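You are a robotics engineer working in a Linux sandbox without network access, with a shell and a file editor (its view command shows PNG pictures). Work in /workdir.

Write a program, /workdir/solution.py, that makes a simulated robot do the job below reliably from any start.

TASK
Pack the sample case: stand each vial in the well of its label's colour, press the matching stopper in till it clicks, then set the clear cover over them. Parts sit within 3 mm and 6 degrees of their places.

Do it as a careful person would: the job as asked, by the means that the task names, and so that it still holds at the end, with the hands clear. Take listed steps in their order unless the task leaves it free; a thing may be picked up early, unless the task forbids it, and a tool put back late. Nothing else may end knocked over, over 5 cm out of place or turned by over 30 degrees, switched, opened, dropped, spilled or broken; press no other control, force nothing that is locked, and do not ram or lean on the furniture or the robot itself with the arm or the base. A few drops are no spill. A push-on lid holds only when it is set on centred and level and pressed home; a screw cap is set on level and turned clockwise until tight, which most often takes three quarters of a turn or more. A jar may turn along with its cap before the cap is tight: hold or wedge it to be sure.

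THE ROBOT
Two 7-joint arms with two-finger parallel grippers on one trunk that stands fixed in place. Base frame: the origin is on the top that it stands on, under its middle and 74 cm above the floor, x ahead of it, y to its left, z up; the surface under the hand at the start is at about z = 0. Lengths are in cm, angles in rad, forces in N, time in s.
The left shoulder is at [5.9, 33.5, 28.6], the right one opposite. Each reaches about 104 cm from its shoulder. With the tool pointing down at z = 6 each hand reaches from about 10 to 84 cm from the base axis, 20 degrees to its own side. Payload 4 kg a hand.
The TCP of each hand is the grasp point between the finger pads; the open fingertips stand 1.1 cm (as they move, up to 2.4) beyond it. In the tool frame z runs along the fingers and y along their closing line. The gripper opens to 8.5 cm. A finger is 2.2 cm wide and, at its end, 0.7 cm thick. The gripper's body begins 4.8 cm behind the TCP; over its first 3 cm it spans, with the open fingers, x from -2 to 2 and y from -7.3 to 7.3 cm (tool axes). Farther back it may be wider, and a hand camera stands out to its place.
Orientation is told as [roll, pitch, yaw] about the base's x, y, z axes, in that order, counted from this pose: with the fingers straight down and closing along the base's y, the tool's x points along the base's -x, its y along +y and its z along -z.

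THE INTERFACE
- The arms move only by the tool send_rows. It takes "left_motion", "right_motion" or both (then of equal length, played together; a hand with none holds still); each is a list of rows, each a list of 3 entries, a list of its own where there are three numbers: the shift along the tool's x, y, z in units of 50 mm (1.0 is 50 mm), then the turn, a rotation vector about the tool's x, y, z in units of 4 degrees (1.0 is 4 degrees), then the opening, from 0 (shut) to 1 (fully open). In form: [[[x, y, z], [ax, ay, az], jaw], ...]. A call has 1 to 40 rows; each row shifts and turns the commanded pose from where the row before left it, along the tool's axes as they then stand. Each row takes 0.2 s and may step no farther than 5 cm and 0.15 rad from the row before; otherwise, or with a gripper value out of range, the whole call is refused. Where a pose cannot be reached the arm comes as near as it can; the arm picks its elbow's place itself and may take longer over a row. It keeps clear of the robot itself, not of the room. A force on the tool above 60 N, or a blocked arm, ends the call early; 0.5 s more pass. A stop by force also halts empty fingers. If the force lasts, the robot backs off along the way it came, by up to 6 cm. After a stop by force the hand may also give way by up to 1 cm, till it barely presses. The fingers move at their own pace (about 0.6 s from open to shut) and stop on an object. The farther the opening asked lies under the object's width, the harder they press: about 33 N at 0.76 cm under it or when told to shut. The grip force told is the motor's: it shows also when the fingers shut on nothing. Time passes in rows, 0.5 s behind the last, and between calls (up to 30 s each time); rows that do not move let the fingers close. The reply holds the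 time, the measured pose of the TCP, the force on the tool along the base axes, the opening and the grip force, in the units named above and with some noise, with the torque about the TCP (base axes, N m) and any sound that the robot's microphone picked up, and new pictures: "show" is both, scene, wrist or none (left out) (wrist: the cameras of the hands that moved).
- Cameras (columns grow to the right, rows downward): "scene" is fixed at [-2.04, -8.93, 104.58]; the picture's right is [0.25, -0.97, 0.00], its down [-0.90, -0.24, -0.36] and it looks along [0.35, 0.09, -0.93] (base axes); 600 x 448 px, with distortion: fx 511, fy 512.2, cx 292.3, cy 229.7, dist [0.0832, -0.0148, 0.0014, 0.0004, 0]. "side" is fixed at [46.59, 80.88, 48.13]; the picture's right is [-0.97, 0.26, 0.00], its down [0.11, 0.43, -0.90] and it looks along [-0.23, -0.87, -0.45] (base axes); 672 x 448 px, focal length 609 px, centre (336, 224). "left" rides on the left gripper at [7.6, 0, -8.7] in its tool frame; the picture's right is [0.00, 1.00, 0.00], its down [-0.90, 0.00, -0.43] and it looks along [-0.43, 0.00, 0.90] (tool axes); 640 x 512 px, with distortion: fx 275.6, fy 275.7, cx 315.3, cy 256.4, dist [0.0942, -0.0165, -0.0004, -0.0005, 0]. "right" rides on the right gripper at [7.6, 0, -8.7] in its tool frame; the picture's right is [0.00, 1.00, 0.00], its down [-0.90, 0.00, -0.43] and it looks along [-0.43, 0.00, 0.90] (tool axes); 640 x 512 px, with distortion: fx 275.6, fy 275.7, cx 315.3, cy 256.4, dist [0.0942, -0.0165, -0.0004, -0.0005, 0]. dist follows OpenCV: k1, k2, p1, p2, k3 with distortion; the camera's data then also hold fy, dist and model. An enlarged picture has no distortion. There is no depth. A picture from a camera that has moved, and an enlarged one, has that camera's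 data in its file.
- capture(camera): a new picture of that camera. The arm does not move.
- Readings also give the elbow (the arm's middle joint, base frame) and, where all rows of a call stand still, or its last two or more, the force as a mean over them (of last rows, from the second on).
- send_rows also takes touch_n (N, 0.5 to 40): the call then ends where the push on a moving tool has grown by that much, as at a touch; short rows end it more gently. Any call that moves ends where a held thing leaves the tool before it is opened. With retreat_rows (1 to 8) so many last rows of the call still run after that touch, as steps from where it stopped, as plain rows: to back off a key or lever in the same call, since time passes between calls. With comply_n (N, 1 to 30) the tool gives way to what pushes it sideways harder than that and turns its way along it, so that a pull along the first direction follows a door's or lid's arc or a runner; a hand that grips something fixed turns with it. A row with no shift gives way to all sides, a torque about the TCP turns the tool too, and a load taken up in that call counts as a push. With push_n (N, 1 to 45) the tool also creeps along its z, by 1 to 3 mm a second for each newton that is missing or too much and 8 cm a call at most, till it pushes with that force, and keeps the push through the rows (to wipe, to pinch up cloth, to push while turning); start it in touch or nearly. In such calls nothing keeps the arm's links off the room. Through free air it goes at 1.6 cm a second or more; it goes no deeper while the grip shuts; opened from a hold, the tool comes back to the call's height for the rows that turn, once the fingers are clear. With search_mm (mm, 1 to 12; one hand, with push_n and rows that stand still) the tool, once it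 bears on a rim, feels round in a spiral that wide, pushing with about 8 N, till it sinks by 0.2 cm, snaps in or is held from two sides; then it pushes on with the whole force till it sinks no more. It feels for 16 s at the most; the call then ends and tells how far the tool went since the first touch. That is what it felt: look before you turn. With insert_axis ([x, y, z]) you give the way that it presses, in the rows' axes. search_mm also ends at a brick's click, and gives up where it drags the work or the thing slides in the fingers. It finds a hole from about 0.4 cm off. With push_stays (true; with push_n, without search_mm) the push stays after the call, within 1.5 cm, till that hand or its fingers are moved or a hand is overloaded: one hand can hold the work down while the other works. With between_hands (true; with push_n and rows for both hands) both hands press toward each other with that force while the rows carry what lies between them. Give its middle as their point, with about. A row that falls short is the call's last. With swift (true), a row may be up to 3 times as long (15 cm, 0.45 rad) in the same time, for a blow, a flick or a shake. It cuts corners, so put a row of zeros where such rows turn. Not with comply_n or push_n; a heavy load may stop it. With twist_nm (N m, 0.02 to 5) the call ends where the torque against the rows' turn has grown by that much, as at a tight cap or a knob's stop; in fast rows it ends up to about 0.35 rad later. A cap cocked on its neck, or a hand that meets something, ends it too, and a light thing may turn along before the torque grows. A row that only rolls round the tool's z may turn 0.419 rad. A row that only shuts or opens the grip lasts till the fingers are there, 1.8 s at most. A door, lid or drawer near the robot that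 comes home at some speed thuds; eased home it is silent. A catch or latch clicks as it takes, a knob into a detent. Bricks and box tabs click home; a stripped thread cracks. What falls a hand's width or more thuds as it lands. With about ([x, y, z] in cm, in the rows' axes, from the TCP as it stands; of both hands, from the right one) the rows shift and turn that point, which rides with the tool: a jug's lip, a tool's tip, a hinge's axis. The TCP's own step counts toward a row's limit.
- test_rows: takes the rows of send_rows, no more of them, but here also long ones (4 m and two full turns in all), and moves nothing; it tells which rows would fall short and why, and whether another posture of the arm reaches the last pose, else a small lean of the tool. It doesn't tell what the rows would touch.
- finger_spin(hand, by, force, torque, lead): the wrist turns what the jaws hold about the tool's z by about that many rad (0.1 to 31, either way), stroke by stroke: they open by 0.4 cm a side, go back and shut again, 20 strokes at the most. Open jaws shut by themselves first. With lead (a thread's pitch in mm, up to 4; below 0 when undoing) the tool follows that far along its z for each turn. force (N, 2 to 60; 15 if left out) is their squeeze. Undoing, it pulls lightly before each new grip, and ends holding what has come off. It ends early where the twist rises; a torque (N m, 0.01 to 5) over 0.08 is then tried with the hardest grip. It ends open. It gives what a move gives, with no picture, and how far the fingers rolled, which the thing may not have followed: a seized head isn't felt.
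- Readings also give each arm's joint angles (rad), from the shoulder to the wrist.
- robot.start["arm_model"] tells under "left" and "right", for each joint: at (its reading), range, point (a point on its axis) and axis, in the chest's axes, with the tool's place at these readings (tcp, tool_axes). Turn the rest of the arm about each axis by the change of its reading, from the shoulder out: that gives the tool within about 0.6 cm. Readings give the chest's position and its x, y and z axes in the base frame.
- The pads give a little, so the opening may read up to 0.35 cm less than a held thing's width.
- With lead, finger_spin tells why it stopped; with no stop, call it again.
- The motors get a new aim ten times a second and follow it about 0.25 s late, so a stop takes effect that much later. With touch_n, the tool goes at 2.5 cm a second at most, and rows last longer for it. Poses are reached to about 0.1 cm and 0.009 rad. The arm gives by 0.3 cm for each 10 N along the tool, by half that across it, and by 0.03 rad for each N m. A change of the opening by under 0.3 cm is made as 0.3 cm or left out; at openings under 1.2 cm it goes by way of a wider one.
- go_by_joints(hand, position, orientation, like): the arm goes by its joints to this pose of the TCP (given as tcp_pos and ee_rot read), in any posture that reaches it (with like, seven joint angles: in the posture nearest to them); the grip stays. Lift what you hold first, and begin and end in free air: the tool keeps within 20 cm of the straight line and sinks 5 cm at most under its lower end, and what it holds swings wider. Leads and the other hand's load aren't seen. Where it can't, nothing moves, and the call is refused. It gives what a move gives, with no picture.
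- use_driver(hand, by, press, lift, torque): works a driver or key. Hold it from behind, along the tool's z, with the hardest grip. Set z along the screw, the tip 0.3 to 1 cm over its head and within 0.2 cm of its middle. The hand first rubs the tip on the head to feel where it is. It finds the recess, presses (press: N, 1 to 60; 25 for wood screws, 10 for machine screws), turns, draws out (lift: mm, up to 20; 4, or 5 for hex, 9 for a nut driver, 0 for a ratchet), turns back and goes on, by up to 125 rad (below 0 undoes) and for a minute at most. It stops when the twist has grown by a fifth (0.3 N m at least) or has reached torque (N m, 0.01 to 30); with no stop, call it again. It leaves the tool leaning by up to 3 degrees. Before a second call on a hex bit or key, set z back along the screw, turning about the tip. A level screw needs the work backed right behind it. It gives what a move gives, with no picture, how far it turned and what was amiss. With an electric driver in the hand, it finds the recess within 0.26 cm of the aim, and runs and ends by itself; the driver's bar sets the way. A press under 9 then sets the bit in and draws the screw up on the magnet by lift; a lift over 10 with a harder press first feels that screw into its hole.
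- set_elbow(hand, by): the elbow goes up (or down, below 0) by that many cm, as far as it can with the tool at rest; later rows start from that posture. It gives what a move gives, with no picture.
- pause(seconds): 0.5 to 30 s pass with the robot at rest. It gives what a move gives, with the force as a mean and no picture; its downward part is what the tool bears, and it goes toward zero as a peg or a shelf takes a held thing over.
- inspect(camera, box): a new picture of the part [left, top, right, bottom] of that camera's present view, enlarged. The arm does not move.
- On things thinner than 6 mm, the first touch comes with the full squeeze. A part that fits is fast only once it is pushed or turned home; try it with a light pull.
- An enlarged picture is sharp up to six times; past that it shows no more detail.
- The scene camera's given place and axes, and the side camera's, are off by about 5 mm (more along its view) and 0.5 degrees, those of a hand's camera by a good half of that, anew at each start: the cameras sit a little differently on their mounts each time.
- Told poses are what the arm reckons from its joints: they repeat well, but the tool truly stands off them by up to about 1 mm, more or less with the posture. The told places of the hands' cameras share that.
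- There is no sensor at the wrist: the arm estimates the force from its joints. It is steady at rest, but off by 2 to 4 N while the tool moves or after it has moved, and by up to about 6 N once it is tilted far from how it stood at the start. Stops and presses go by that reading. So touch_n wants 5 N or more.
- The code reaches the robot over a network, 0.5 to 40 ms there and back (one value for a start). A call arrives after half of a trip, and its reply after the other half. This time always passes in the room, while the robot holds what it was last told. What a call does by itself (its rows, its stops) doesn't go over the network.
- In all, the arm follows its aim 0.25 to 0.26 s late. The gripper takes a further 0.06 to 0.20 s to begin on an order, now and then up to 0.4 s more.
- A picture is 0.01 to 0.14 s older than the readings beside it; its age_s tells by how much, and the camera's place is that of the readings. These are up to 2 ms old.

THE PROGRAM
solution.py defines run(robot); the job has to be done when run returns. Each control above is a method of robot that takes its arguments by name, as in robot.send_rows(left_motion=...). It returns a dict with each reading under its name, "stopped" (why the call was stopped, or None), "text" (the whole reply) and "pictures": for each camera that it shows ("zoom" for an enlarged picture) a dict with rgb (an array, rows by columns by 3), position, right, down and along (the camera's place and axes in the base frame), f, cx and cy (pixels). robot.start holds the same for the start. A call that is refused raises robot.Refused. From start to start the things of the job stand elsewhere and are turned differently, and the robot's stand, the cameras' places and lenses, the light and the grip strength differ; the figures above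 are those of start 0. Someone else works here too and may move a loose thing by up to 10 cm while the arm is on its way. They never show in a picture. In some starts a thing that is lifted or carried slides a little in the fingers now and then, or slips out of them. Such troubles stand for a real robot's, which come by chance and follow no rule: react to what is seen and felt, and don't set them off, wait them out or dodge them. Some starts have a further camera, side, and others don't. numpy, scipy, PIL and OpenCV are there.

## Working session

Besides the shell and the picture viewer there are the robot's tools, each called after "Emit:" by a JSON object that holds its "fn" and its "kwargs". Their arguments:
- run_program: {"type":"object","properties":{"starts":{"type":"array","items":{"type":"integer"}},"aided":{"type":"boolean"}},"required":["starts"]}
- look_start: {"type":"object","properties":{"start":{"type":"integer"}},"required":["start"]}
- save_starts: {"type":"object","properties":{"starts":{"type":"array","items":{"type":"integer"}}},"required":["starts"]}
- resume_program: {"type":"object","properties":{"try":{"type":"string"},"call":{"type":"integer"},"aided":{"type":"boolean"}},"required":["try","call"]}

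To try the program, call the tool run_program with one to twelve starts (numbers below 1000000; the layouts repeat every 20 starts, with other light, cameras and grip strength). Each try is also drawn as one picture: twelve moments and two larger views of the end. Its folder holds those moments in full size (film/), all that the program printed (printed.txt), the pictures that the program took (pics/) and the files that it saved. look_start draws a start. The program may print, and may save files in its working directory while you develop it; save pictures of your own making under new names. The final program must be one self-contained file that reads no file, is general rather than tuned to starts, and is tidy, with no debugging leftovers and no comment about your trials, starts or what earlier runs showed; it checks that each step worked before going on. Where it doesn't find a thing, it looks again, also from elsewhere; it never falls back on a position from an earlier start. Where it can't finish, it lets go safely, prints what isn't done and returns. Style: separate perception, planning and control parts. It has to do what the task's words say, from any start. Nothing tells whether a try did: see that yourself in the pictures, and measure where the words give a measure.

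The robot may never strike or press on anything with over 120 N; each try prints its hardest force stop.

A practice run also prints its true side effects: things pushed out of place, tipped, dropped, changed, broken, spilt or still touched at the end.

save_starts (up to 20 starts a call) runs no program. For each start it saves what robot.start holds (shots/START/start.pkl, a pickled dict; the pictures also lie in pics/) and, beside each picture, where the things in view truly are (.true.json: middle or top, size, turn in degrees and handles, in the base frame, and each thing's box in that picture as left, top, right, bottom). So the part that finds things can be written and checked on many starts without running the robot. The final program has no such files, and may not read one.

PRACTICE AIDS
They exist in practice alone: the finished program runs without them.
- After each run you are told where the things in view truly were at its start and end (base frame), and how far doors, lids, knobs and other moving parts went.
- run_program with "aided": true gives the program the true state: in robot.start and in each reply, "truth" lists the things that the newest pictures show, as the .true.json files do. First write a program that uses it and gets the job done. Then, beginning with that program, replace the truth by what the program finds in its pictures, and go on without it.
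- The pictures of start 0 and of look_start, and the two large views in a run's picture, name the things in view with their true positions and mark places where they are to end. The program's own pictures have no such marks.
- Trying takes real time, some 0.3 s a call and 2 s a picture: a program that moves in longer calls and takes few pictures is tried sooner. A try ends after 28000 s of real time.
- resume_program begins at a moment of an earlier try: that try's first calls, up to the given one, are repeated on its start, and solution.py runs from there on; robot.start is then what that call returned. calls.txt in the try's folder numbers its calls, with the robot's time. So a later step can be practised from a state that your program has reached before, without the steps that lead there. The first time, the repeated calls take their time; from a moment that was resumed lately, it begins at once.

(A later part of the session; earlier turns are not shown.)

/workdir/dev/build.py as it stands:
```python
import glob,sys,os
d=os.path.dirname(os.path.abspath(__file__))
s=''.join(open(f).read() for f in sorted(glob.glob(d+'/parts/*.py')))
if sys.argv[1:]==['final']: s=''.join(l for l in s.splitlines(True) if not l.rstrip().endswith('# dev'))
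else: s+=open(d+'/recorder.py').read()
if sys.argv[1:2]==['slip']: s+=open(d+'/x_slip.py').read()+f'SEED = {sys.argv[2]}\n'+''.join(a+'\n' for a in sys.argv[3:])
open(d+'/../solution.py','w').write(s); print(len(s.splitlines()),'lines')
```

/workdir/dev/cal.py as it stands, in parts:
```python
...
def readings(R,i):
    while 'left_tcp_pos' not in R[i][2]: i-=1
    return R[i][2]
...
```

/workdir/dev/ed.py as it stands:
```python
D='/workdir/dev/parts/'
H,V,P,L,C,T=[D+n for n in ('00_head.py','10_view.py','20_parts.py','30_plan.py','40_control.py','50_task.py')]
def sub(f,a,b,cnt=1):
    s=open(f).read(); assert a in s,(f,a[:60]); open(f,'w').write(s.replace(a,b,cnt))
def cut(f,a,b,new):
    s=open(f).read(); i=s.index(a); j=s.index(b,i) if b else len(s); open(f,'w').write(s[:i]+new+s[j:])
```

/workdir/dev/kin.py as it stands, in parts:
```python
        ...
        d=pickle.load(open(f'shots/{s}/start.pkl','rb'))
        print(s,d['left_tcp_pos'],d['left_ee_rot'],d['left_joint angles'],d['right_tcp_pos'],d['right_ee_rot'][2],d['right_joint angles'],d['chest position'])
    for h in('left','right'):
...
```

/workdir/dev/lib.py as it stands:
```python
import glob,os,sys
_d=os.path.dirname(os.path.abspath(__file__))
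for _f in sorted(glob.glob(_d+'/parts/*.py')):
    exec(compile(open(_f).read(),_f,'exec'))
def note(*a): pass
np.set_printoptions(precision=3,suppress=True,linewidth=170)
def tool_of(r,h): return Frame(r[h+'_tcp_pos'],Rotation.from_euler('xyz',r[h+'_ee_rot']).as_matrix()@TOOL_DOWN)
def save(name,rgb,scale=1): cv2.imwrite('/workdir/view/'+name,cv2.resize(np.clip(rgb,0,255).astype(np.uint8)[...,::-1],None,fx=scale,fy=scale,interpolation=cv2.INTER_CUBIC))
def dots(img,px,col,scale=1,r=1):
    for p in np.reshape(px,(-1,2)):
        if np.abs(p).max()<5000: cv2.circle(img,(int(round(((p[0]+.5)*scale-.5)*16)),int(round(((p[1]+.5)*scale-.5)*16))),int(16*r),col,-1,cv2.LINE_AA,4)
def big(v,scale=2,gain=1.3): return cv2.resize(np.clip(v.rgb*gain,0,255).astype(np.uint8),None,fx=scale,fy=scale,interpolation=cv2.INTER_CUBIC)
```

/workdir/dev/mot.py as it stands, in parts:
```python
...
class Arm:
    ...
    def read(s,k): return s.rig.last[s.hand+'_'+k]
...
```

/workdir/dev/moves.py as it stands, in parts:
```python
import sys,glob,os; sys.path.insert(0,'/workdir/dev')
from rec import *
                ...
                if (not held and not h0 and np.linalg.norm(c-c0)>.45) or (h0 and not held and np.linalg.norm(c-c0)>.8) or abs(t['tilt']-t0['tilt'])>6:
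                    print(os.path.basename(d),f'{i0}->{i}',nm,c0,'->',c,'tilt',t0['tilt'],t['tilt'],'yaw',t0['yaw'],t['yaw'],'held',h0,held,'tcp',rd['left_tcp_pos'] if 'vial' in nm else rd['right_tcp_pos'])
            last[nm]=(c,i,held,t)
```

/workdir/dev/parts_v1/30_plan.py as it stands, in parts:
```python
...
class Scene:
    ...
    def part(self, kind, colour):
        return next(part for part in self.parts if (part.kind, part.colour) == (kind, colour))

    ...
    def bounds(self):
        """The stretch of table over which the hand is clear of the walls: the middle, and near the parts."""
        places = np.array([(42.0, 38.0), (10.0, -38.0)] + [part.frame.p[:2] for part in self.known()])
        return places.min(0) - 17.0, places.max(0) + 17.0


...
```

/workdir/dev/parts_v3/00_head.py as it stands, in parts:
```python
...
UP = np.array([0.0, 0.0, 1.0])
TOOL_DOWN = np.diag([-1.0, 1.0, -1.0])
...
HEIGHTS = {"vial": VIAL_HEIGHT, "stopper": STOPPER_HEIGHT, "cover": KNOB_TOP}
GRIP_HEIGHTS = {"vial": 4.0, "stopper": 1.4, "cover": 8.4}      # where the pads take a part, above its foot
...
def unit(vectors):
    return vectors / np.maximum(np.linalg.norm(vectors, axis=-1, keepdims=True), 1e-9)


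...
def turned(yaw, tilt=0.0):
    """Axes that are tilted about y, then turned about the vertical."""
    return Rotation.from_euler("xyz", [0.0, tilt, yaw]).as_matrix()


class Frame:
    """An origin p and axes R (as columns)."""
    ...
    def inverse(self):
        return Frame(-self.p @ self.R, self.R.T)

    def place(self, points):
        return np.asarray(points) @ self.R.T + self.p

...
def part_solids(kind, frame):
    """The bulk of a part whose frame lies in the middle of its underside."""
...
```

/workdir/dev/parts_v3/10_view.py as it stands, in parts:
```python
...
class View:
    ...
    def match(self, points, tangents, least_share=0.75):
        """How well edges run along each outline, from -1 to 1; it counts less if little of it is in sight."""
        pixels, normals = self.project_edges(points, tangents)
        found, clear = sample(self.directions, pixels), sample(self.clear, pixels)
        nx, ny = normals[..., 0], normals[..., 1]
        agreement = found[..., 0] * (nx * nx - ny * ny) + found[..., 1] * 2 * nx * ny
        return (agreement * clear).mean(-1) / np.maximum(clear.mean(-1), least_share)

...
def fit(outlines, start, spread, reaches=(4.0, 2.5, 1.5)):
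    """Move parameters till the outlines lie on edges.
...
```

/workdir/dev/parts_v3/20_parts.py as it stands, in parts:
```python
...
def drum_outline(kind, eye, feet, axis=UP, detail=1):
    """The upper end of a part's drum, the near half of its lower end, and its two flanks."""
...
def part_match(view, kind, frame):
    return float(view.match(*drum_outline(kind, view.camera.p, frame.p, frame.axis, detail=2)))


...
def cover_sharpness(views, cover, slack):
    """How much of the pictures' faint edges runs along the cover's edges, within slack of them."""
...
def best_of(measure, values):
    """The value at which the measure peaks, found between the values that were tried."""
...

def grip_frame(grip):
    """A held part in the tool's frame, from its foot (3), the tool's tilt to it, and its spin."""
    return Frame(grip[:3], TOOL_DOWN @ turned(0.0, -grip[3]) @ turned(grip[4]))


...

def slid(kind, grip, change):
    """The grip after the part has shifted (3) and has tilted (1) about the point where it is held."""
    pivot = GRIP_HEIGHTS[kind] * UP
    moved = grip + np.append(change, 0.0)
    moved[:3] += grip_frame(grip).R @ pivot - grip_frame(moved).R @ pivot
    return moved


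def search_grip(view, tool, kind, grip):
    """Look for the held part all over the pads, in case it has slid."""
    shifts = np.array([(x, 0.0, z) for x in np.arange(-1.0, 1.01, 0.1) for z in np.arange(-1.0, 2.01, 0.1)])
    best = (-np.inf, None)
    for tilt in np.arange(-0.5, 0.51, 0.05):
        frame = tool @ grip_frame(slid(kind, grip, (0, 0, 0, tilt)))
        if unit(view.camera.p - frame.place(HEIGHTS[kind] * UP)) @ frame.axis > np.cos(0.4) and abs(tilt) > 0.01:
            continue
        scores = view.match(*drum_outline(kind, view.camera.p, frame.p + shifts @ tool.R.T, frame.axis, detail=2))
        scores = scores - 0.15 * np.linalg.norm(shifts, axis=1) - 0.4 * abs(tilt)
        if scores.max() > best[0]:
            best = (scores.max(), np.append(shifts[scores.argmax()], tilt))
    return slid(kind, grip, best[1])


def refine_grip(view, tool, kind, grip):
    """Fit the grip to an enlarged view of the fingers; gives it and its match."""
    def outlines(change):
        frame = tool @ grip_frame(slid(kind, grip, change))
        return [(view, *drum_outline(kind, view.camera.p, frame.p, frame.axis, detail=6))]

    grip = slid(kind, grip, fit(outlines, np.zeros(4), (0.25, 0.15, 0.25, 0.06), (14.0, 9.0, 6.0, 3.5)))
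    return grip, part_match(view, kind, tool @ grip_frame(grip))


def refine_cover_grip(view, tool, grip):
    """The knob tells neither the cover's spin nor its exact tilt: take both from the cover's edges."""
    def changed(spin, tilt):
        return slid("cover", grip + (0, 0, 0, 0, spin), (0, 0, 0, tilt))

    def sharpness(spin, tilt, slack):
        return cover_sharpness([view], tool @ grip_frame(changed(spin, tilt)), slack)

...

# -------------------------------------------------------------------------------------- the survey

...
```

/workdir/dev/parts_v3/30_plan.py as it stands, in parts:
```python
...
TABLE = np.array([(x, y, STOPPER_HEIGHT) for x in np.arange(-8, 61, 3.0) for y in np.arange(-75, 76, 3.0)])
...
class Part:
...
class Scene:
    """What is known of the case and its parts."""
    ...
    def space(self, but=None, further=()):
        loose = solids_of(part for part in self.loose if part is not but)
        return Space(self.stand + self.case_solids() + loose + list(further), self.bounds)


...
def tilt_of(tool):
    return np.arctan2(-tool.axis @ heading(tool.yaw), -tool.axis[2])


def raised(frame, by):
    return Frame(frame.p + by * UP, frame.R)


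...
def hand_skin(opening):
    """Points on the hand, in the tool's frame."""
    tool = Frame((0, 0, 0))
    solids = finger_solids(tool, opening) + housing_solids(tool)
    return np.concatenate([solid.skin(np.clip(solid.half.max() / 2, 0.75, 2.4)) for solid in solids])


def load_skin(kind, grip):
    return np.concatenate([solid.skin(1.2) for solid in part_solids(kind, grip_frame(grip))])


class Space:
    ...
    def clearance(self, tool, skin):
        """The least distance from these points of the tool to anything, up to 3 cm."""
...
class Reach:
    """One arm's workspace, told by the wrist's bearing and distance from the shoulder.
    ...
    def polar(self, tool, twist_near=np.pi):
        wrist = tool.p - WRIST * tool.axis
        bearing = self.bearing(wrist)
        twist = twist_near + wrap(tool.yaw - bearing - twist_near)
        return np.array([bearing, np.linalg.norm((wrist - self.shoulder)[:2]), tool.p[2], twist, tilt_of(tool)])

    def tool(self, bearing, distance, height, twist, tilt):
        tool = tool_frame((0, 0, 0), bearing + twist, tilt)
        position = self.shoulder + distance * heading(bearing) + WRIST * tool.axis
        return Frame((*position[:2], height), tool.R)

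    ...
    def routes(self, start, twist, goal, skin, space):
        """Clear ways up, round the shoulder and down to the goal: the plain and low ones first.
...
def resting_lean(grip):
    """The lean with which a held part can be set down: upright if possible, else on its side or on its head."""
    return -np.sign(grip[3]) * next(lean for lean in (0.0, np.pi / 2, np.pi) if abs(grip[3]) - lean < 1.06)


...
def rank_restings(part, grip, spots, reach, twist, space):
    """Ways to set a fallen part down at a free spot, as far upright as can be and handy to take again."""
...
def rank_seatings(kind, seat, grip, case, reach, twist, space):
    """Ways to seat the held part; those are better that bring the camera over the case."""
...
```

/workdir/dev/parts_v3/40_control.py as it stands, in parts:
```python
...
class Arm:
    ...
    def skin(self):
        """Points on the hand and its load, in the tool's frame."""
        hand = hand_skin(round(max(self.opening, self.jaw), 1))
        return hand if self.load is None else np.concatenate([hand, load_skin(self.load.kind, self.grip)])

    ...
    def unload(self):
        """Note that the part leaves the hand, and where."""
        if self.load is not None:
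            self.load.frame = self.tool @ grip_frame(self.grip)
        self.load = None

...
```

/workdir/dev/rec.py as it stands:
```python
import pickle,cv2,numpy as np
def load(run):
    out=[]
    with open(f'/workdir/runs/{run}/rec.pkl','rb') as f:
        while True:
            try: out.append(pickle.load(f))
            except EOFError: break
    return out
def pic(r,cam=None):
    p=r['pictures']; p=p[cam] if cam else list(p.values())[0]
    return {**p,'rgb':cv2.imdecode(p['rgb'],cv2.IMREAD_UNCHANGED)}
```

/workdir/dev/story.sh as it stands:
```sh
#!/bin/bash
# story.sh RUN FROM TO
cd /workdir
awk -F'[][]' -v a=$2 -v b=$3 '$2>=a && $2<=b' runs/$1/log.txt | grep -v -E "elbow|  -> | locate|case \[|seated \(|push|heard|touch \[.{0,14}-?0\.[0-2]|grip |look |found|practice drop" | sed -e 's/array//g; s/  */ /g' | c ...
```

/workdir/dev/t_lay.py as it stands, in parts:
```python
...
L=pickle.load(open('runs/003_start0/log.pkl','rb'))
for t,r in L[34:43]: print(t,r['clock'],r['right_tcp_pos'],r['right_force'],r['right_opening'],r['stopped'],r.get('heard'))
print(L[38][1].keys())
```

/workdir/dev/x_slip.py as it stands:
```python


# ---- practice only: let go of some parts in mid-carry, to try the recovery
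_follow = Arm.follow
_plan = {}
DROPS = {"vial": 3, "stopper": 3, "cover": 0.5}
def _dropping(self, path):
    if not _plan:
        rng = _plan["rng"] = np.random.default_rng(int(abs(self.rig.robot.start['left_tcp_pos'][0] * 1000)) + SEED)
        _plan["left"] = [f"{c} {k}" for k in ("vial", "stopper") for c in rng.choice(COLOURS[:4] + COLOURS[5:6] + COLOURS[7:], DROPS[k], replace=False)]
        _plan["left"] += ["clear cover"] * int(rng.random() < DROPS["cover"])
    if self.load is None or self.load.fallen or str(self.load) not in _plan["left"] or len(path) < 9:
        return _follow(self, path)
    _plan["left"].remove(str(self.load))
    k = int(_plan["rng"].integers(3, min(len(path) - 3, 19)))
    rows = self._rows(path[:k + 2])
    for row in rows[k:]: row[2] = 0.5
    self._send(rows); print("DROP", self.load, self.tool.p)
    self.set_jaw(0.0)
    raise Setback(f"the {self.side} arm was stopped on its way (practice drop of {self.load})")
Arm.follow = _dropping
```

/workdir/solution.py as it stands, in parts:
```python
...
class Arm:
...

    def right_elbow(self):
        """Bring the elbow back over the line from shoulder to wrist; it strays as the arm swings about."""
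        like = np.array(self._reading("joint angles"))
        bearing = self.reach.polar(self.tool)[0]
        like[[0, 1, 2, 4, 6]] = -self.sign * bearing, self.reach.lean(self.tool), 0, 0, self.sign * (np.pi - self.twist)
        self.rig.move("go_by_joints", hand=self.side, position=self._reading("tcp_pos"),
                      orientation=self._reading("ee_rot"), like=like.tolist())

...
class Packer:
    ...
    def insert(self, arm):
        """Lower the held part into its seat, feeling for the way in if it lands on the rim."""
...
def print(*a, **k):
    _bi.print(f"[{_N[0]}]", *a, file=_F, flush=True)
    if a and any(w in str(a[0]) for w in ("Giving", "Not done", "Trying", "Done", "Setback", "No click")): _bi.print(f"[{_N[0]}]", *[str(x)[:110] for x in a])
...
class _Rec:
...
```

```bash
cd /workdir/dev; cat > replay.py <<'E'
"""replay.py RUN : replays a recorded run with its own solution.py and saves the scene at each handle/set_down"""
import sys,os,pickle,types,tempfile
sys.path.insert(0,'/workdir/dev')
from rec import *
run=sys.argv[1]; R=load(run)
def full(r):
    if isinstance(r,dict): r=dict(r); r['pictures']={c:pic(r,c) for c in r.get('pictures',{})}
    return r
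class Robot:
    class Refused(Exception): pass
    def __init__(s): s.start=full(R[0][2]); s.i=0
    def __getattr__(s,name):
        def call(**kw):
            s.i+=1; n,k,r=R[s.i]; assert n==name,(s.i,n,name)
            if isinstance(r,str): raise s.Refused(r)
            return full(r)
        return call
src=open(f'/workdir/runs/{run}/solution.py').read(); g={'__name__':'sol'}; m=types.ModuleType('sol'); sys.modules['sol']=m
os.chdir(tempfile.mkdtemp()); exec(src,m.__dict__); rb=Robot(); out={}
def snap(pk,tag,arm=None):
    P=lambda p:(p.kind,p.colour,p.frame.p,p.frame.R,p.evidence); sc=pk.scene
    out[(rb.i,tag)]=dict(case=(sc.case.p,sc.case.R),wells=sc.wells,loose=[P(p) for p in sc.loose],packed=[P(p) for p in sc.packed],bare=sc.bare.copy(),bounds=sc.bounds,
      arm=arm and (arm.side,P(arm.load),arm.grip),readings={k:v for k,v in pk.rig.readings.items() if k!='pictures'})
def wrapm(name,f):
    o=getattr(m.Packer,name)
    def w(s,*a): f(s,*a); return o(s,*a)
    setattr(m.Packer,name,w)
wrapm('choose',lambda s,k:snap(s,'choose')); wrapm('set_down',lambda s,a:snap(s,'set_down',a))
m._Rec._put=lambda *a:None
m.run(rb); pickle.dump(out,open(f'/workdir/runs/{run}/snaps.pkl','wb')); print(run,len(out),rb.i,len(R))
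E
(for s in 0 12 3; do OMP_NUM_THREADS=1 python3 replay.py 012_start$s | tail -1; done > /tmp/r1.txt 2>&1 &) ; (for s in 1 4 15; do OMP_NUM_THREADS=1 python3 replay.py 012_start$s | tail -1; done > /tmp/r2.txt 2>&1 &)
python3 - <<'E'
import sys; sys.path.insert(0,'/workdir/dev')
from cal import *
R=load('012_start4')
for i in range(528,538):
    n,k,r=R[i]
    if 'right_tcp_pos' in r: print(i,n,r['right_tcp_pos'],r['right_ee_rot'],r['right_joint angles'],r['right_elbow'],r['right_force'],r['stopped'])
    else: print(i,n,str(r.get('text'))[:150].replace('\n',' '))
E
```

```text
528 capture taken
529 test_rows every row is in reach
530 send_rows [42.04, -42.0, 28.07] [0.0, 0.003, 2.902] [0.22, 0.19, 0.564, 1.761, -0.108, 1.218, 0.134] [14.2, -31.81, 69.81] [-0.5, 1.0, -1.4] None
531 go_by_joints [42.07, -42.06, 28.08] [0.0, -0.002, 2.903] [-0.202, 0.183, 0.056, 1.742, -0.01, 1.218, 0.021] [13.5, -35.11, 69.91] [-0.8, 0.4, -1.4] None
532 test_rows every row is in reach
533 send_rows [24.73, -24.58, 11.82] [0.01, 0.798, -1.391] [-1.098, 0.705, -0.768, 2.44, -0.351, 0.627, 2.436] [17.6, -57.3, 60.9] [1.8, -0.1, -2.3] None
534 capture taken
535 send_rows [24.8, -24.93, 10.99] [0.007, 0.783, -1.395] [-1.056, 0.702, -0.703, 2.443, -0.382, 0.611, 2.492] [18.62, -56.68, 61.01] [1.4, -0.4, -2.0] stopped in row 4 (right hand): the arm was blocked (upper arm on something outside); the commanded pose is now the measured one
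536 send_rows [24.77, -24.96, 12.76] [0.007, 0.782, -1.395] [-1.086, 0.637, -0.733, 2.431, -0.393, 0.684, 2.475] [16.92, -55.1, 62.7] [1.2, -0.8, -2.8] None
537 send_rows [24.81, -24.9, 17.02] [0.007, 0.782, -1.395] [-1.157, 0.483, -0.801, 2.389, -0.428, 0.869, 2.443] [13.0, -50.81, 66.1] [1.5, -0.3, -2.9] None
```

View /workdir/runs/012_start4/film.png

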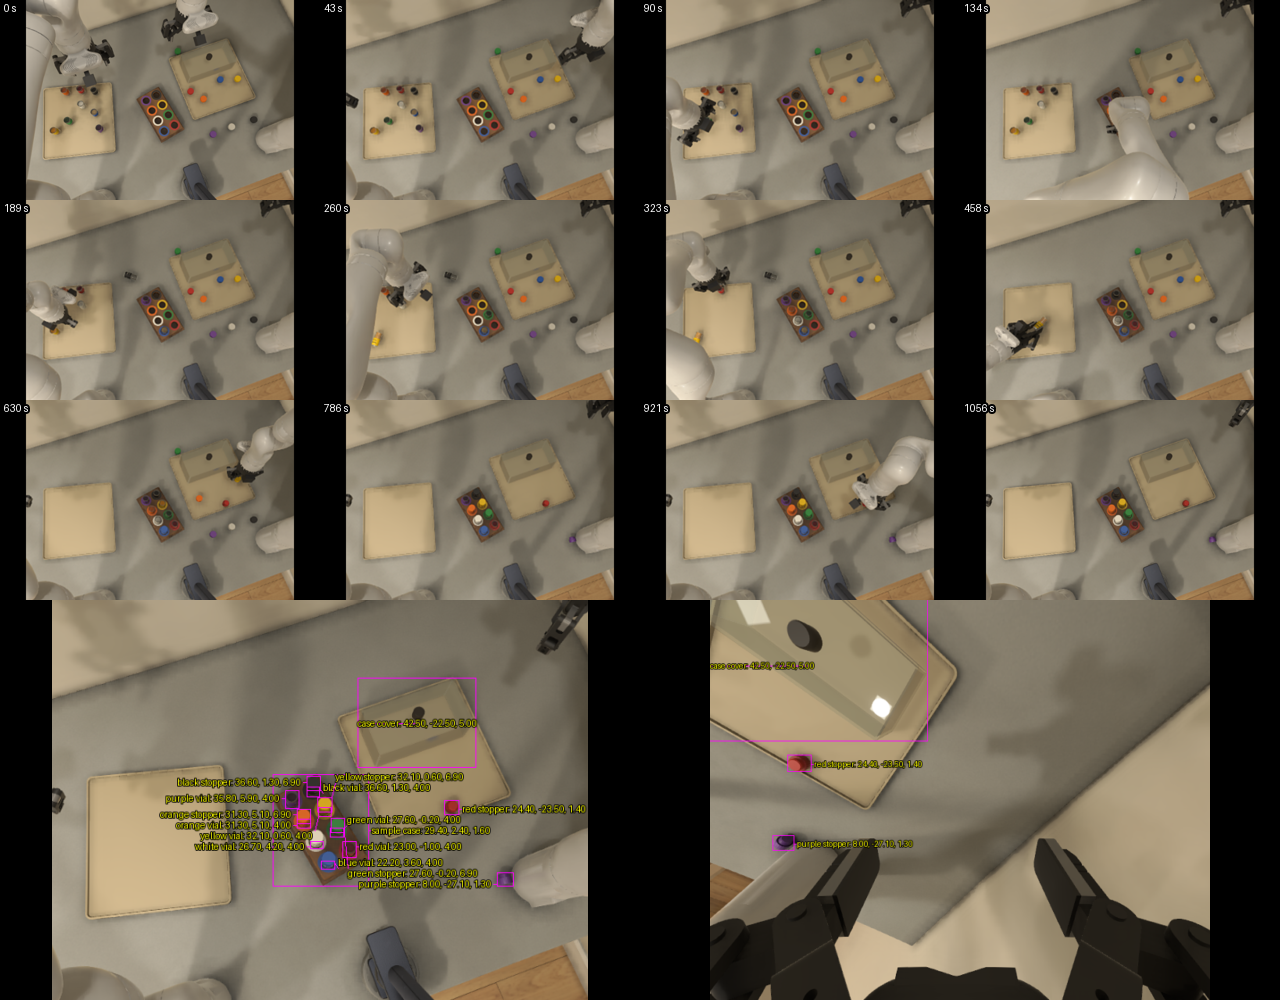

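```bash
cd /workdir/dev; cat > t_elbow.py <<'E'
import sys,glob,os
from rec import *
for d in sorted(sum([glob.glob(f'/workdir/runs/{p}*') for p in sys.argv[1:]],[])):
    R=load(os.path.basename(d)); rs=[(i,r) for i,(n,k,r) in enumerate(R) if isinstance(r,dict) and 'left_elbow' in r]
    T=[t['centre'] for t in R[0][2].get('truth',[])] or [[0,0,0]]
    o=''
    for h,s in (('left',1),('right',-1)):
        i,r=max(rs,key=lambda e:s*e[1][h+'_elbow'][1]); j,q=min(rs,key=lambda e:e[1][h+'_elbow'][0])
        o+=f" | {h[0]} y {r[h+'_elbow'][1]:5.0f} @{i:3d} j3 {r[h+'_joint angles'][2]:5.2f} tcp y {r[h+'_tcp_pos'][1]:4.0f} things {s*max(s*c[1] for c in T):4.0f} xmin {q[h+'_elbow'][0]:4.0f}"
    print(os.path.basename(d).ljust(12),o)
E
python3 t_elbow.py 009 011 012; cat /tmp/r1.txt /tmp/r2.txt
```

```text
009_start10   | l y    35 @ 31 j3  0.01 tcp y   42 things   26 xmin    7 | r y   -57 @330 j3 -0.03 tcp y  -46 things  -45 xmin   -4
009_start11   | l y    35 @181 j3  0.01 tcp y   42 things   32 xmin    7 | r y   -53 @298 j3  0.16 tcp y  -42 things  -42 xmin    7
009_start13   | l y    37 @  0 j3 -0.83 tcp y   22 things   40 xmin    7 | r y   -36 @320 j3 -0.14 tcp y  -30 things  -36 xmin    7
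009_start14   | l y    35 @ 26 j3  0.02 tcp y   42 things   35 xmin    6 | r y   -60 @362 j3  0.24 tcp y  -42 things  -45 xmin    7
009_start16   | l y    36 @381 j3 -0.25 tcp y   34 things   43 xmin    7 | r y   -37 @346 j3  0.01 tcp y  -44 things  -35 xmin    1
009_start17   | l y    37 @461 j3  0.00 tcp y   45 things   34 xmin    6 | r y   -53 @394 j3 -1.74 tcp y  -54 things  -46 xmin   -8
009_start2    | l y    37 @404 j3  0.01 tcp y   45 things   32 xmin    6 | r y   -48 @311 j3  0.43 tcp y  -41 things  -44 xmin    7
009_start5    | l y    43 @235 j3 -0.68 tcp y   45 things   37 xmin    2 | r y   -41 @347 j3  0.17 tcp y  -45 things  -45 xmin    6
009_start6    | l y    35 @ 24 j3  0.00 tcp y   42 things   34 xmin    7 | r y   -45 @  0 j3 -1.27 tcp y  -26 things  -46 xmin    7
009_start7    | l y    54 @456 j3 -1.28 tcp y   45 things   45 xmin    6 | r y   -45 @394 j3 -0.88 tcp y  -44 things  -32 xmin    7
009_start8    | l y    39 @230 j3 -0.21 tcp y   45 things   37 xmin    5 | r y   -43 @  0 j3 -1.11 tcp y  -22 things  -47 xmin    6
009_start9    | l y    35 @279 j3  0.02 tcp y   42 things   20 xmin   12 | r y   -55 @319 j3  0.22 tcp y  -49 things  -58 xmin    0
011_start10   | l y    35 @319 j3  0.03 tcp y   42 things   26 xmin    7 | r y   -49 @  0 j3 -1.34 tcp y  -29 things  -45 xmin    7
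011_start17   | l y    35 @  0 j3 -0.74 tcp y   16 things   34 xmin    7 | r y   -45 @298 j3  0.50 tcp y  -43 things  -46 xmin    7
011_start2    | l y    35 @269 j3  0.04 tcp y   42 things   32 xmin    7 | r y   -50 @312 j3  0.29 tcp y  -41 things  -44 xmin    6
011_start5    | l y    41 @  0 j3 -0.91 tcp y   29 things   37 xmin    7 | r y   -40 @227 j3 -0.01 tcp y  -41 things  -45 xmin    7
011_start7    | l y    45 @  0 j3 -1.14 tcp y   28 things   45 xmin    7 | r y   -35 @358 j3  0.06 tcp y  -42 things  -32 xmin    7
011_start8    | l y    39 @  0 j3 -0.70 tcp y   24 things   37 xmin    7 | r y   -44 @287 j3  0.00 tcp y  -47 things  -47 xmin    7
012_start0    | l y    70 @249 j3 -1.03 tcp y   23 things   32 xmin    7 | r y   -46 @  0 j3 -1.28 tcp y  -25 things  -41 xmin    7
012_start1    | l y    52 @260 j3 -0.68 tcp y   13 things   24 xmin   -1 | r y   -61 @530 j3  0.67 tcp y  -43 things  -56 xmin    7
012_start12   | l y    38 @ 57 j3 -0.48 tcp y   34 things   27 xmin   -1 | r y   -65 @522 j3  0.31 tcp y  -58 things  -49 xmin   -8
012_start15   | l y    58 @1060 j3 -0.42 tcp y   30 things   44 xmin    0 | r y   -35 @1365 j3  0.00 tcp y  -42 things  -31 xmin    1
012_start3    | l y    35 @ 26 j3  0.01 tcp y   42 things   35 xmin    5 | r y   -46 @437 j3 -0.15 tcp y  -47 things  -41 xmin    6
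012_start4    | l y    71 @303 j3 -0.88 tcp y   35 things   42 xmin    2 | r y   -58 @598 j3 -0.56 tcp y  -25 things  -32 xmin    7
```

```bash
cd /workdir; grep -l set_elbow runs/*/calls.txt runs/*/solution.py dev/*.py dev/parts_v*/*.py 2>/dev/null | head; for f in $(grep -l set_elbow runs/*/calls.txt | head -1); do grep set_elbow $f | head; grep -i -B1 -A1 elbow $(dirname $f)/log.txt | head -20 | cut -c1-200; done; cat /tmp/r1.txt /tmp/r2.txt; cat dev/kin.py
```

```text
import numpy as np, pickle
from scipy.spatial.transform import Rotation as Rot
def fk(m,q,chest):
    p=np.array(m['tcp'],float); R=np.array(m['tool_axes'],float).T
    pts=[np.array(a,float) for a in m['point']]; ax=[np.array(a,float) for a in m['axis']]
    for i in range(7):
        Q=Rot.from_rotvec(ax[i]/np.linalg.norm(ax[i])*(q[i]-m['at'][i])).as_matrix(); o=pts[i]
        for j in range(i+1,7): pts[j]=o+Q@(pts[j]-o); ax[j]=Q@ax[j]
        p=o+Q@(p-o); R=Q@R
    return p+chest,R,np.array(pts)+chest,np.array(ax)
if __name__=='__main__':
    for s in range(20):
        d=pickle.load(open(f'shots/{s}/start.pkl','rb'))
        print(s,d['left_tcp_pos'],d['left_ee_rot'],d['left_joint angles'],d['right_tcp_pos'],d['right_ee_rot'][2],d['right_joint angles'],d['chest position'])
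    for h in('left','right'):
        p,R,pts,ax=fk(d['arm_model'][h],[0,0.5,0,1.8,0,np.pi-2.3,1.571],np.array(d['chest position'])); print(h,p.round(1),R.round(2),pts.round(1))
```

```bash
cd /workdir; cat > solution.py <<'E'
def run(robot):
    def show(t,r): print(t,r['clock'],r['right_tcp_pos'],r['right_ee_rot'],r['right_joint angles'],r['right_elbow'],r['stopped'])
    show('start',robot.start)
    for by in (30,30,-3,30):
        try: r=robot.set_elbow(hand='right',by=by); show(by,r); print(r['text'][-200:].splitlines()[-1])
        except robot.Refused as e: print('refused',e)
    r=robot.send_rows(right_motion=[[[0,0,-.3],[0,0,0],.4]]*5); show('rows',r)
    for k in range(3):
        r=robot.send_rows(right_motion=[[[0,0,0],[0,0,1.9],.4]]*8); show('twist',r)
        r=robot.set_elbow(hand='right',by=30); show('up',r)
E
```

```text
(no output)
```

Emit:
{"fn": "resume_program", "kwargs": {"try": "012_start4", "call": 533, "aided": true}}

```text
start 4: the program ran to its end; ended at 810 s after 11 calls; force stops 0; side effects: none; picture: runs/013_start4/film.png
truly, at the start (base frame, cm): sample case middle [29.4, 2.4, 1.6], turned -170.0 degrees; black vial middle [46.2, 23.5, 3.2], turned 104.0 degrees; yellow vial middle [36.3, 41.8, 3.2], turned 174.0 degrees; green vial middle [38.2, 36.1, 3.2], turned -28.0 degrees; red vial middle [48.6, 28.4, 3.2], turned 68.0 degrees; purple vial middle [31.4, 26.0, 3.2], turned -14.0 degrees; orange vial middle [49.9, 34.2, 3.2], turned -161.0 degrees; white vial middle [42.6, 29.7, 3.2], turned 35.0 degrees; blue vial middle [37.8, 26.0, 3.2], turned 115.0 degrees; case cover middle [42.5, -22.5, 5.0], turned -90.0 degrees; black stopper middle [14.7, -30.9, 1.0], turned -61.0 degrees; yellow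 stopper middle [32.1, -31.9, 1.4], turned -80.0 degrees; green stopper middle [51.9, -13.8, 1.0], turned 1.0 degrees; red stopper middle [33.7, -12.2, 1.4], turned -154.0 degrees; purple stopper middle [14.9, -13.9, 1.0], turned 94.0 degrees; orange stopper middle [29.0, -15.8, 1.4], turned 38.0 degrees
truly, at the end (base frame, cm): sample case middle [29.4, 2.4, 1.6], turned -170.0 degrees; black vial middle [36.6, 1.3, 4.0], turned -126.0 degrees; yellow vial middle [32.1, 0.6, 4.0], turned 10.0 degrees; green vial middle [27.6, -0.2, 4.0], turned 23.0 degrees; red vial middle [23.0, -1.0, 4.0], turned 29.0 degrees; purple vial middle [35.8, 5.9, 4.0], turned -115.0 degrees; orange vial middle [31.3, 5.1, 4.0], turned 149.0 degrees; white vial middle [26.7, 4.2, 4.0], turned -45.0 degrees; blue vial middle [22.2, 3.6, 4.0], turned 175.0 degrees; case cover middle [42.5, -22.5, 5.0], turned -90.0 degrees; black stopper middle [36.6, 1.3, 6.9], turned 129.0 degrees; yellow stopper middle [32.1, 0.6, 6.9], turned 40.0 degrees; green stopper middle [27.6, -0.2, 6.9], turned 40.0 degrees; red stopper middle [24.4, -23.5, 1.4], turned 146.0 degrees; purple stopper middle [8.0, -27.1, 1.3], turned -99.0 degrees; orange stopper middle [31.3, 5.1, 6.9], turned 47.0 degrees
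start 792.6 [24.72, -24.56, 11.85] [0.01, 0.797, -1.391] [-1.098, 0.705, -0.768, 2.44, -0.351, 0.627, 2.436] [17.6, -57.29, 60.9] None
30 794.7 [24.72, -24.56, 11.86] [0.01, 0.797, -1.391] [-0.63, 0.55, -0.112, 2.457, -0.737, 0.852, 2.96] [23.39, -46.29, 64.5] None
chest axes: [[1.0, 0.0, 0.0], [0.0, 1.0, 0.0], [0.0, 0.0, 1.0]]
30 795.5 [24.73, -24.57, 11.85] [0.009, 0.797, -1.391] [-0.63, 0.55, -0.113, 2.457, -0.737, 0.852, 2.96] [23.39, -46.39, 64.5] None
chest axes: [[1.0, 0.0, 0.0], [0.0, 1.0, 0.0], [0.0, 0.0, 1.0]]
-3 797.4 [24.75, -24.58, 11.84] [0.009, 0.797, -1.391] [-1.03, 0.663, -0.663, 2.442, -0.445, 0.66, 2.557] [18.6, -55.3, 62.01] None
chest axes: [[1.0, 0.0, 0.0], [0.0, 1.0, 0.0], [0.0, 0.0, 1.0]]
30 799.2 [24.73, -24.57, 11.85] [0.01, 0.797, -1.391] [-0.639, 0.55, -0.126, 2.456, -0.733, 0.846, 2.953] [23.31, -46.48, 64.5] None
chest axes: [[1.0, 0.0, 0.0], [0.0, 1.0, 0.0], [0.0, 0.0, 1.0]]
rows 800.7 [25.66, -29.92, 17.14] [0.01, 0.797, -1.391] [-0.752, 0.41, -0.091, 2.297, -0.525, 1.133, 2.805] [17.79, -44.8, 67.18] None
twist 802.9 [25.63, -29.88, 17.03] [-0.73, 0.363, -2.599] [-0.586, 0.408, 0.122, 2.306, -0.571, 1.176, 1.827] [19.71, -42.68, 67.18] None
up 803.7 [25.65, -29.9, 17.04] [-0.728, 0.365, -2.598] [-0.588, 0.407, 0.12, 2.306, -0.571, 1.176, 1.829] [19.59, -42.7, 67.21] None
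twist 805.8 [25.63, -29.88, 17.07] [-0.721, -0.382, 2.913] [-0.422, 0.417, 0.33, 2.307, -0.604, 1.229, 0.84] [21.49, -40.58, 66.98] None
up 806.6 [25.65, -29.89, 17.07] [-0.721, -0.38, 2.917] [-0.422, 0.417, 0.328, 2.306, -0.602, 1.229, 0.843] [21.49, -40.58, 66.98] None
twist 808.7 [25.63, -29.91, 17.06] [0.037, -0.798, 1.689] [-0.239, 0.445, 0.574, 2.314, -0.641, 1.293, -0.126] [23.8, -37.99, 66.38] None
up 809.9 [25.63, -29.93, 17.06] [0.038, -0.798, 1.689] [-0.389, 0.421, 0.374, 2.307, -0.611, 1.239, -0.204] [21.91, -40.12, 66.9] None
```

```bash
cd /workdir/dev
sleep 240; cat /tmp/r1.txt /tmp/r2.txt; ls ../runs/012*/snaps.pkl
```

```text
012_start0 25 525 526
012_start12 28 590 591
012_start3 30 760 761
012_start1 25 543 544
012_start4 35 699 700
012_start15 60 1495 1496
../runs/012_start0/snaps.pkl
../runs/012_start1/snaps.pkl
../runs/012_start12/snaps.pkl
../runs/012_start15/snaps.pkl
../runs/012_start3/snaps.pkl
../runs/012_start4/snaps.pkl
```

```bash
cd /workdir/dev; cat > snap.py <<'E'
from cal import *
SH={'left':(5.9,33.5,28.6),'right':(5.9,-33.5,28.6)}
def snaps(run): return pickle.load(open(f'/workdir/runs/{run}/snaps.pkl','rb'))
def mk(p):
    q=Part(p[0],Frame(p[2],p[3]),p[4]); q.colour=p[1]; return q
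def scene_of(s):
    sc=Scene([np.array(v) for v in SH.values()],[(40,20,20)]); sc.case=Frame(*s['case']); sc.wells=s['wells']; sc.loose=[mk(p) for p in s['loose']]; sc.packed=[mk(p) for p in s['packed']]; sc.bare=s['bare']; sc.bounds=s['bounds']; return sc
def twist_of(s,side):
    rd=s['readings']; return Reach(SH[side]).polar(tool_of(rd,side),np.pi-(1 if side=='left' else -1)*rd[side+'_joint angles'][6])[3]
E
python3 - <<'E'
from snap import *
for run,n in (('012_start0',523),('012_start12',588),('012_start15',1493)):
    S=snaps(run); s=S[(n,'set_down')]; sc=scene_of(s); side,part,grip=s['arm']; part=mk(part); re=Reach(SH[side]); tool=tool_of(s['readings'],side); tw=twist_of(s,side)
    sp=sc.space(); print(run,side,part,part.frame.p,grip,'bare',sc.bare.sum(),'tool',tool.p,tilt_of(tool),'polar',re.polar(tool,tw),sc.bounds.ravel())
    if part.fallen: ranked=rank_restings(part,grip,TABLE[sc.bare],re,tw,sp)
    else: ranked=rank_seatings(part.kind,part.frame,grip,sc.case,re,tw,sp)
    print('  ranked',len(ranked),'lean',resting_lean(grip))
    skin=np.concatenate([hand_skin(2.6),load_skin(part.kind,grip)])
    print('  start clearance',sp.clearance(tool,skin))
    for c,p in ranked[:4]:
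        print('   ',round(c,2),p.p,round(p.yaw,2),round(tilt_of(p),2),sp.clearance(raised(p,2),skin),len(list(islice(re.routes(tool,tw,raised(p,2),skin,sp),2))))
E
```

```text
012_start0 right red stopper [ 62.474 -17.492   2.029] [ 0.278  0.     1.14  -2.403  0.002] bare 217 tool [ 61.46 -17.59   2.62] 0.8040181346836165 polar [ 0.451 36.926  2.62   2.687  0.804] [ -7.    -58.215  79.309  55.   ]
  ranked 0 lean 1.5707963267948966
  start clearance 1.185572305230462
012_start12 left red stopper [ 37.58  -25.286   2.224] [ 0.344  0.     0.793 -2.6   -2.893] bare 490 tool [ 37.61 -24.44   2.4 ] 0.9560078491387834 polar [-0.785 46.177  2.4    2.32   0.956] [ -9.973 -83.108  61.83   55.   ]
  ranked 0 lean 1.5707963267948966
  start clearance 1.6788225926756573
012_start15 left red stopper [ 21.863 -19.313   0.46 ] [-0.522 -0.033  3.409  0.287 -2.095] bare 277 tool [15.72  8.67 11.82] 0.2900065703193153 polar [-1.533 24.963 11.82   4.671  0.29 ] [-17.116 -55.     62.513  61.306]
  ranked 0 lean -0.0
  start clearance 1.6989516871842012
```

```bash
cd /workdir/dev; python3 - <<'E'
from ed import *
# ---- grips as frames
cut(P,'def grip_frame(grip):','# -------------------------------------------------------------------------------------- the survey','''def slid(kind, grip, change):
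    """A grip is a held part's frame in the tool's. This is it after a shift (3) and a tilt (1) between the pads."""
    pivot = Frame(grip.place(GRIP_HEIGHTS[kind] * UP))
    return Frame(pivot.p + change[:3], turned(0.0, -change[3])) @ pivot.inverse() @ grip


def search_grip(view, tool, kind, grip):
    """Look for the held part all over the pads, in case it has slid."""
    shifts = np.array([(x, 0.0, z) for x in np.arange(-1.0, 1.01, 0.1) for z in np.arange(-1.0, 2.01, 0.1)])
    best = (-np.inf, None)
    for tilt in np.arange(-0.5, 0.51, 0.05):
        frame = tool @ slid(kind, grip, (0, 0, 0, tilt))
        if unit(view.camera.p - frame.place(HEIGHTS[kind] * UP)) @ frame.axis > np.cos(0.4) and abs(tilt) > 0.01:
            continue
        scores = view.match(*drum_outline(kind, view.camera.p, frame.p + shifts @ tool.R.T, frame.axis, detail=2))
        scores = scores - 0.15 * np.linalg.norm(shifts, axis=1) - 0.4 * abs(tilt)
        if scores.max() > best[0]:
            best = (scores.max(), np.append(shifts[scores.argmax()], tilt))
    return slid(kind, grip, best[1])


def refine_grip(view, tool, kind, grip):
    """Fit the grip to an enlarged view of the fingers; gives it and its match."""
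    def outlines(change):
        frame = tool @ slid(kind, grip, change)
        return [(view, *drum_outline(kind, view.camera.p, frame.p, frame.axis, detail=6))]

    found = slid(kind, grip, fit(outlines, np.zeros(4), (0.25, 0.15, 0.25, 0.06), (14.0, 9.0, 6.0, 3.5)))
    return found, part_match(view, kind, tool @ found)


def refine_cover_grip(view, tool, grip):
    """The round knob doesn't tell how the cover is spun in the hand: take that from the cover's edges."""
    def spun(angle):
        return grip @ Frame((0, 0, 0), turned(angle))

    return spun(best_of(lambda angle: cover_sharpness([view], tool @ spun(angle), 0.4), np.linspace(-0.06, 0.06, 25)))


''')
sub(L,'part_solids(kind, grip_frame(grip))','part_solids(kind, grip)')
sub(L,'''def load_skin(kind, grip):
    return np.concatenate([solid.skin(1.2) for solid in part_solids(kind, grip)])
''','''def part_skin(kind, frame):
    return np.concatenate([solid.skin(0.9) for solid in part_solids(kind, frame)])
''')
sub(C,'load_skin(self.load.kind, self.grip)','part_skin(self.load.kind, self.grip)')
sub(C,'self.tool @ grip_frame(self.grip)','self.tool @ self.grip')
E
grep -n "grip_frame\|grip\[" parts/*.py | cut -c1-170; python3 - <<'E'
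import sys; sys.path.insert(0,'/workdir/dev')
from lib import *
# sign of the tilt as before?
g=np.array([.2,0,5.3,.1,.4]); F=lambda g:Frame(g[:3], TOOL_DOWN @ turned(0.0, -g[3]) @ turned(g[4]))
a=slid('vial',F(g),np.array([0,0,0,.2])); g[3]+=.2; print(a.R-F(g).R)
E
```

```text
parts/30_plan.py:274:    return Frame(seat.p, turned(yaw, lean) @ turned(grip[4])) @ grip_frame(grip).inverse()
parts/30_plan.py:306:    return -np.sign(grip[3]) * next(lean for lean in (0.0, np.pi / 2, np.pi) if abs(grip[3]) - lean < 1.06)
parts/30_plan.py:323:        ways = rank_grasps(Part(part.kind, tool @ grip_frame(grip), []), reach, twist, space) if lean else [(0.0,)]
parts/30_plan.py:342:    yaws = seat.yaw - grip[4] + np.array([0, np.pi]) if kind == "cover" else YAWS
parts/50_task.py:306:                view = view.without(part_solids(part.kind, arm.tool @ grip_frame(arm.grip)))
parts/50_task.py:308:            yaw = pose.yaw + wrap(scene.case.yaw - arm.grip[4] - pose.yaw, np.pi) * (part.kind == "cover")
[[-0.  0.  0.]
 [ 0.  0.  0.]
 [-0.  0. -0.]]
```

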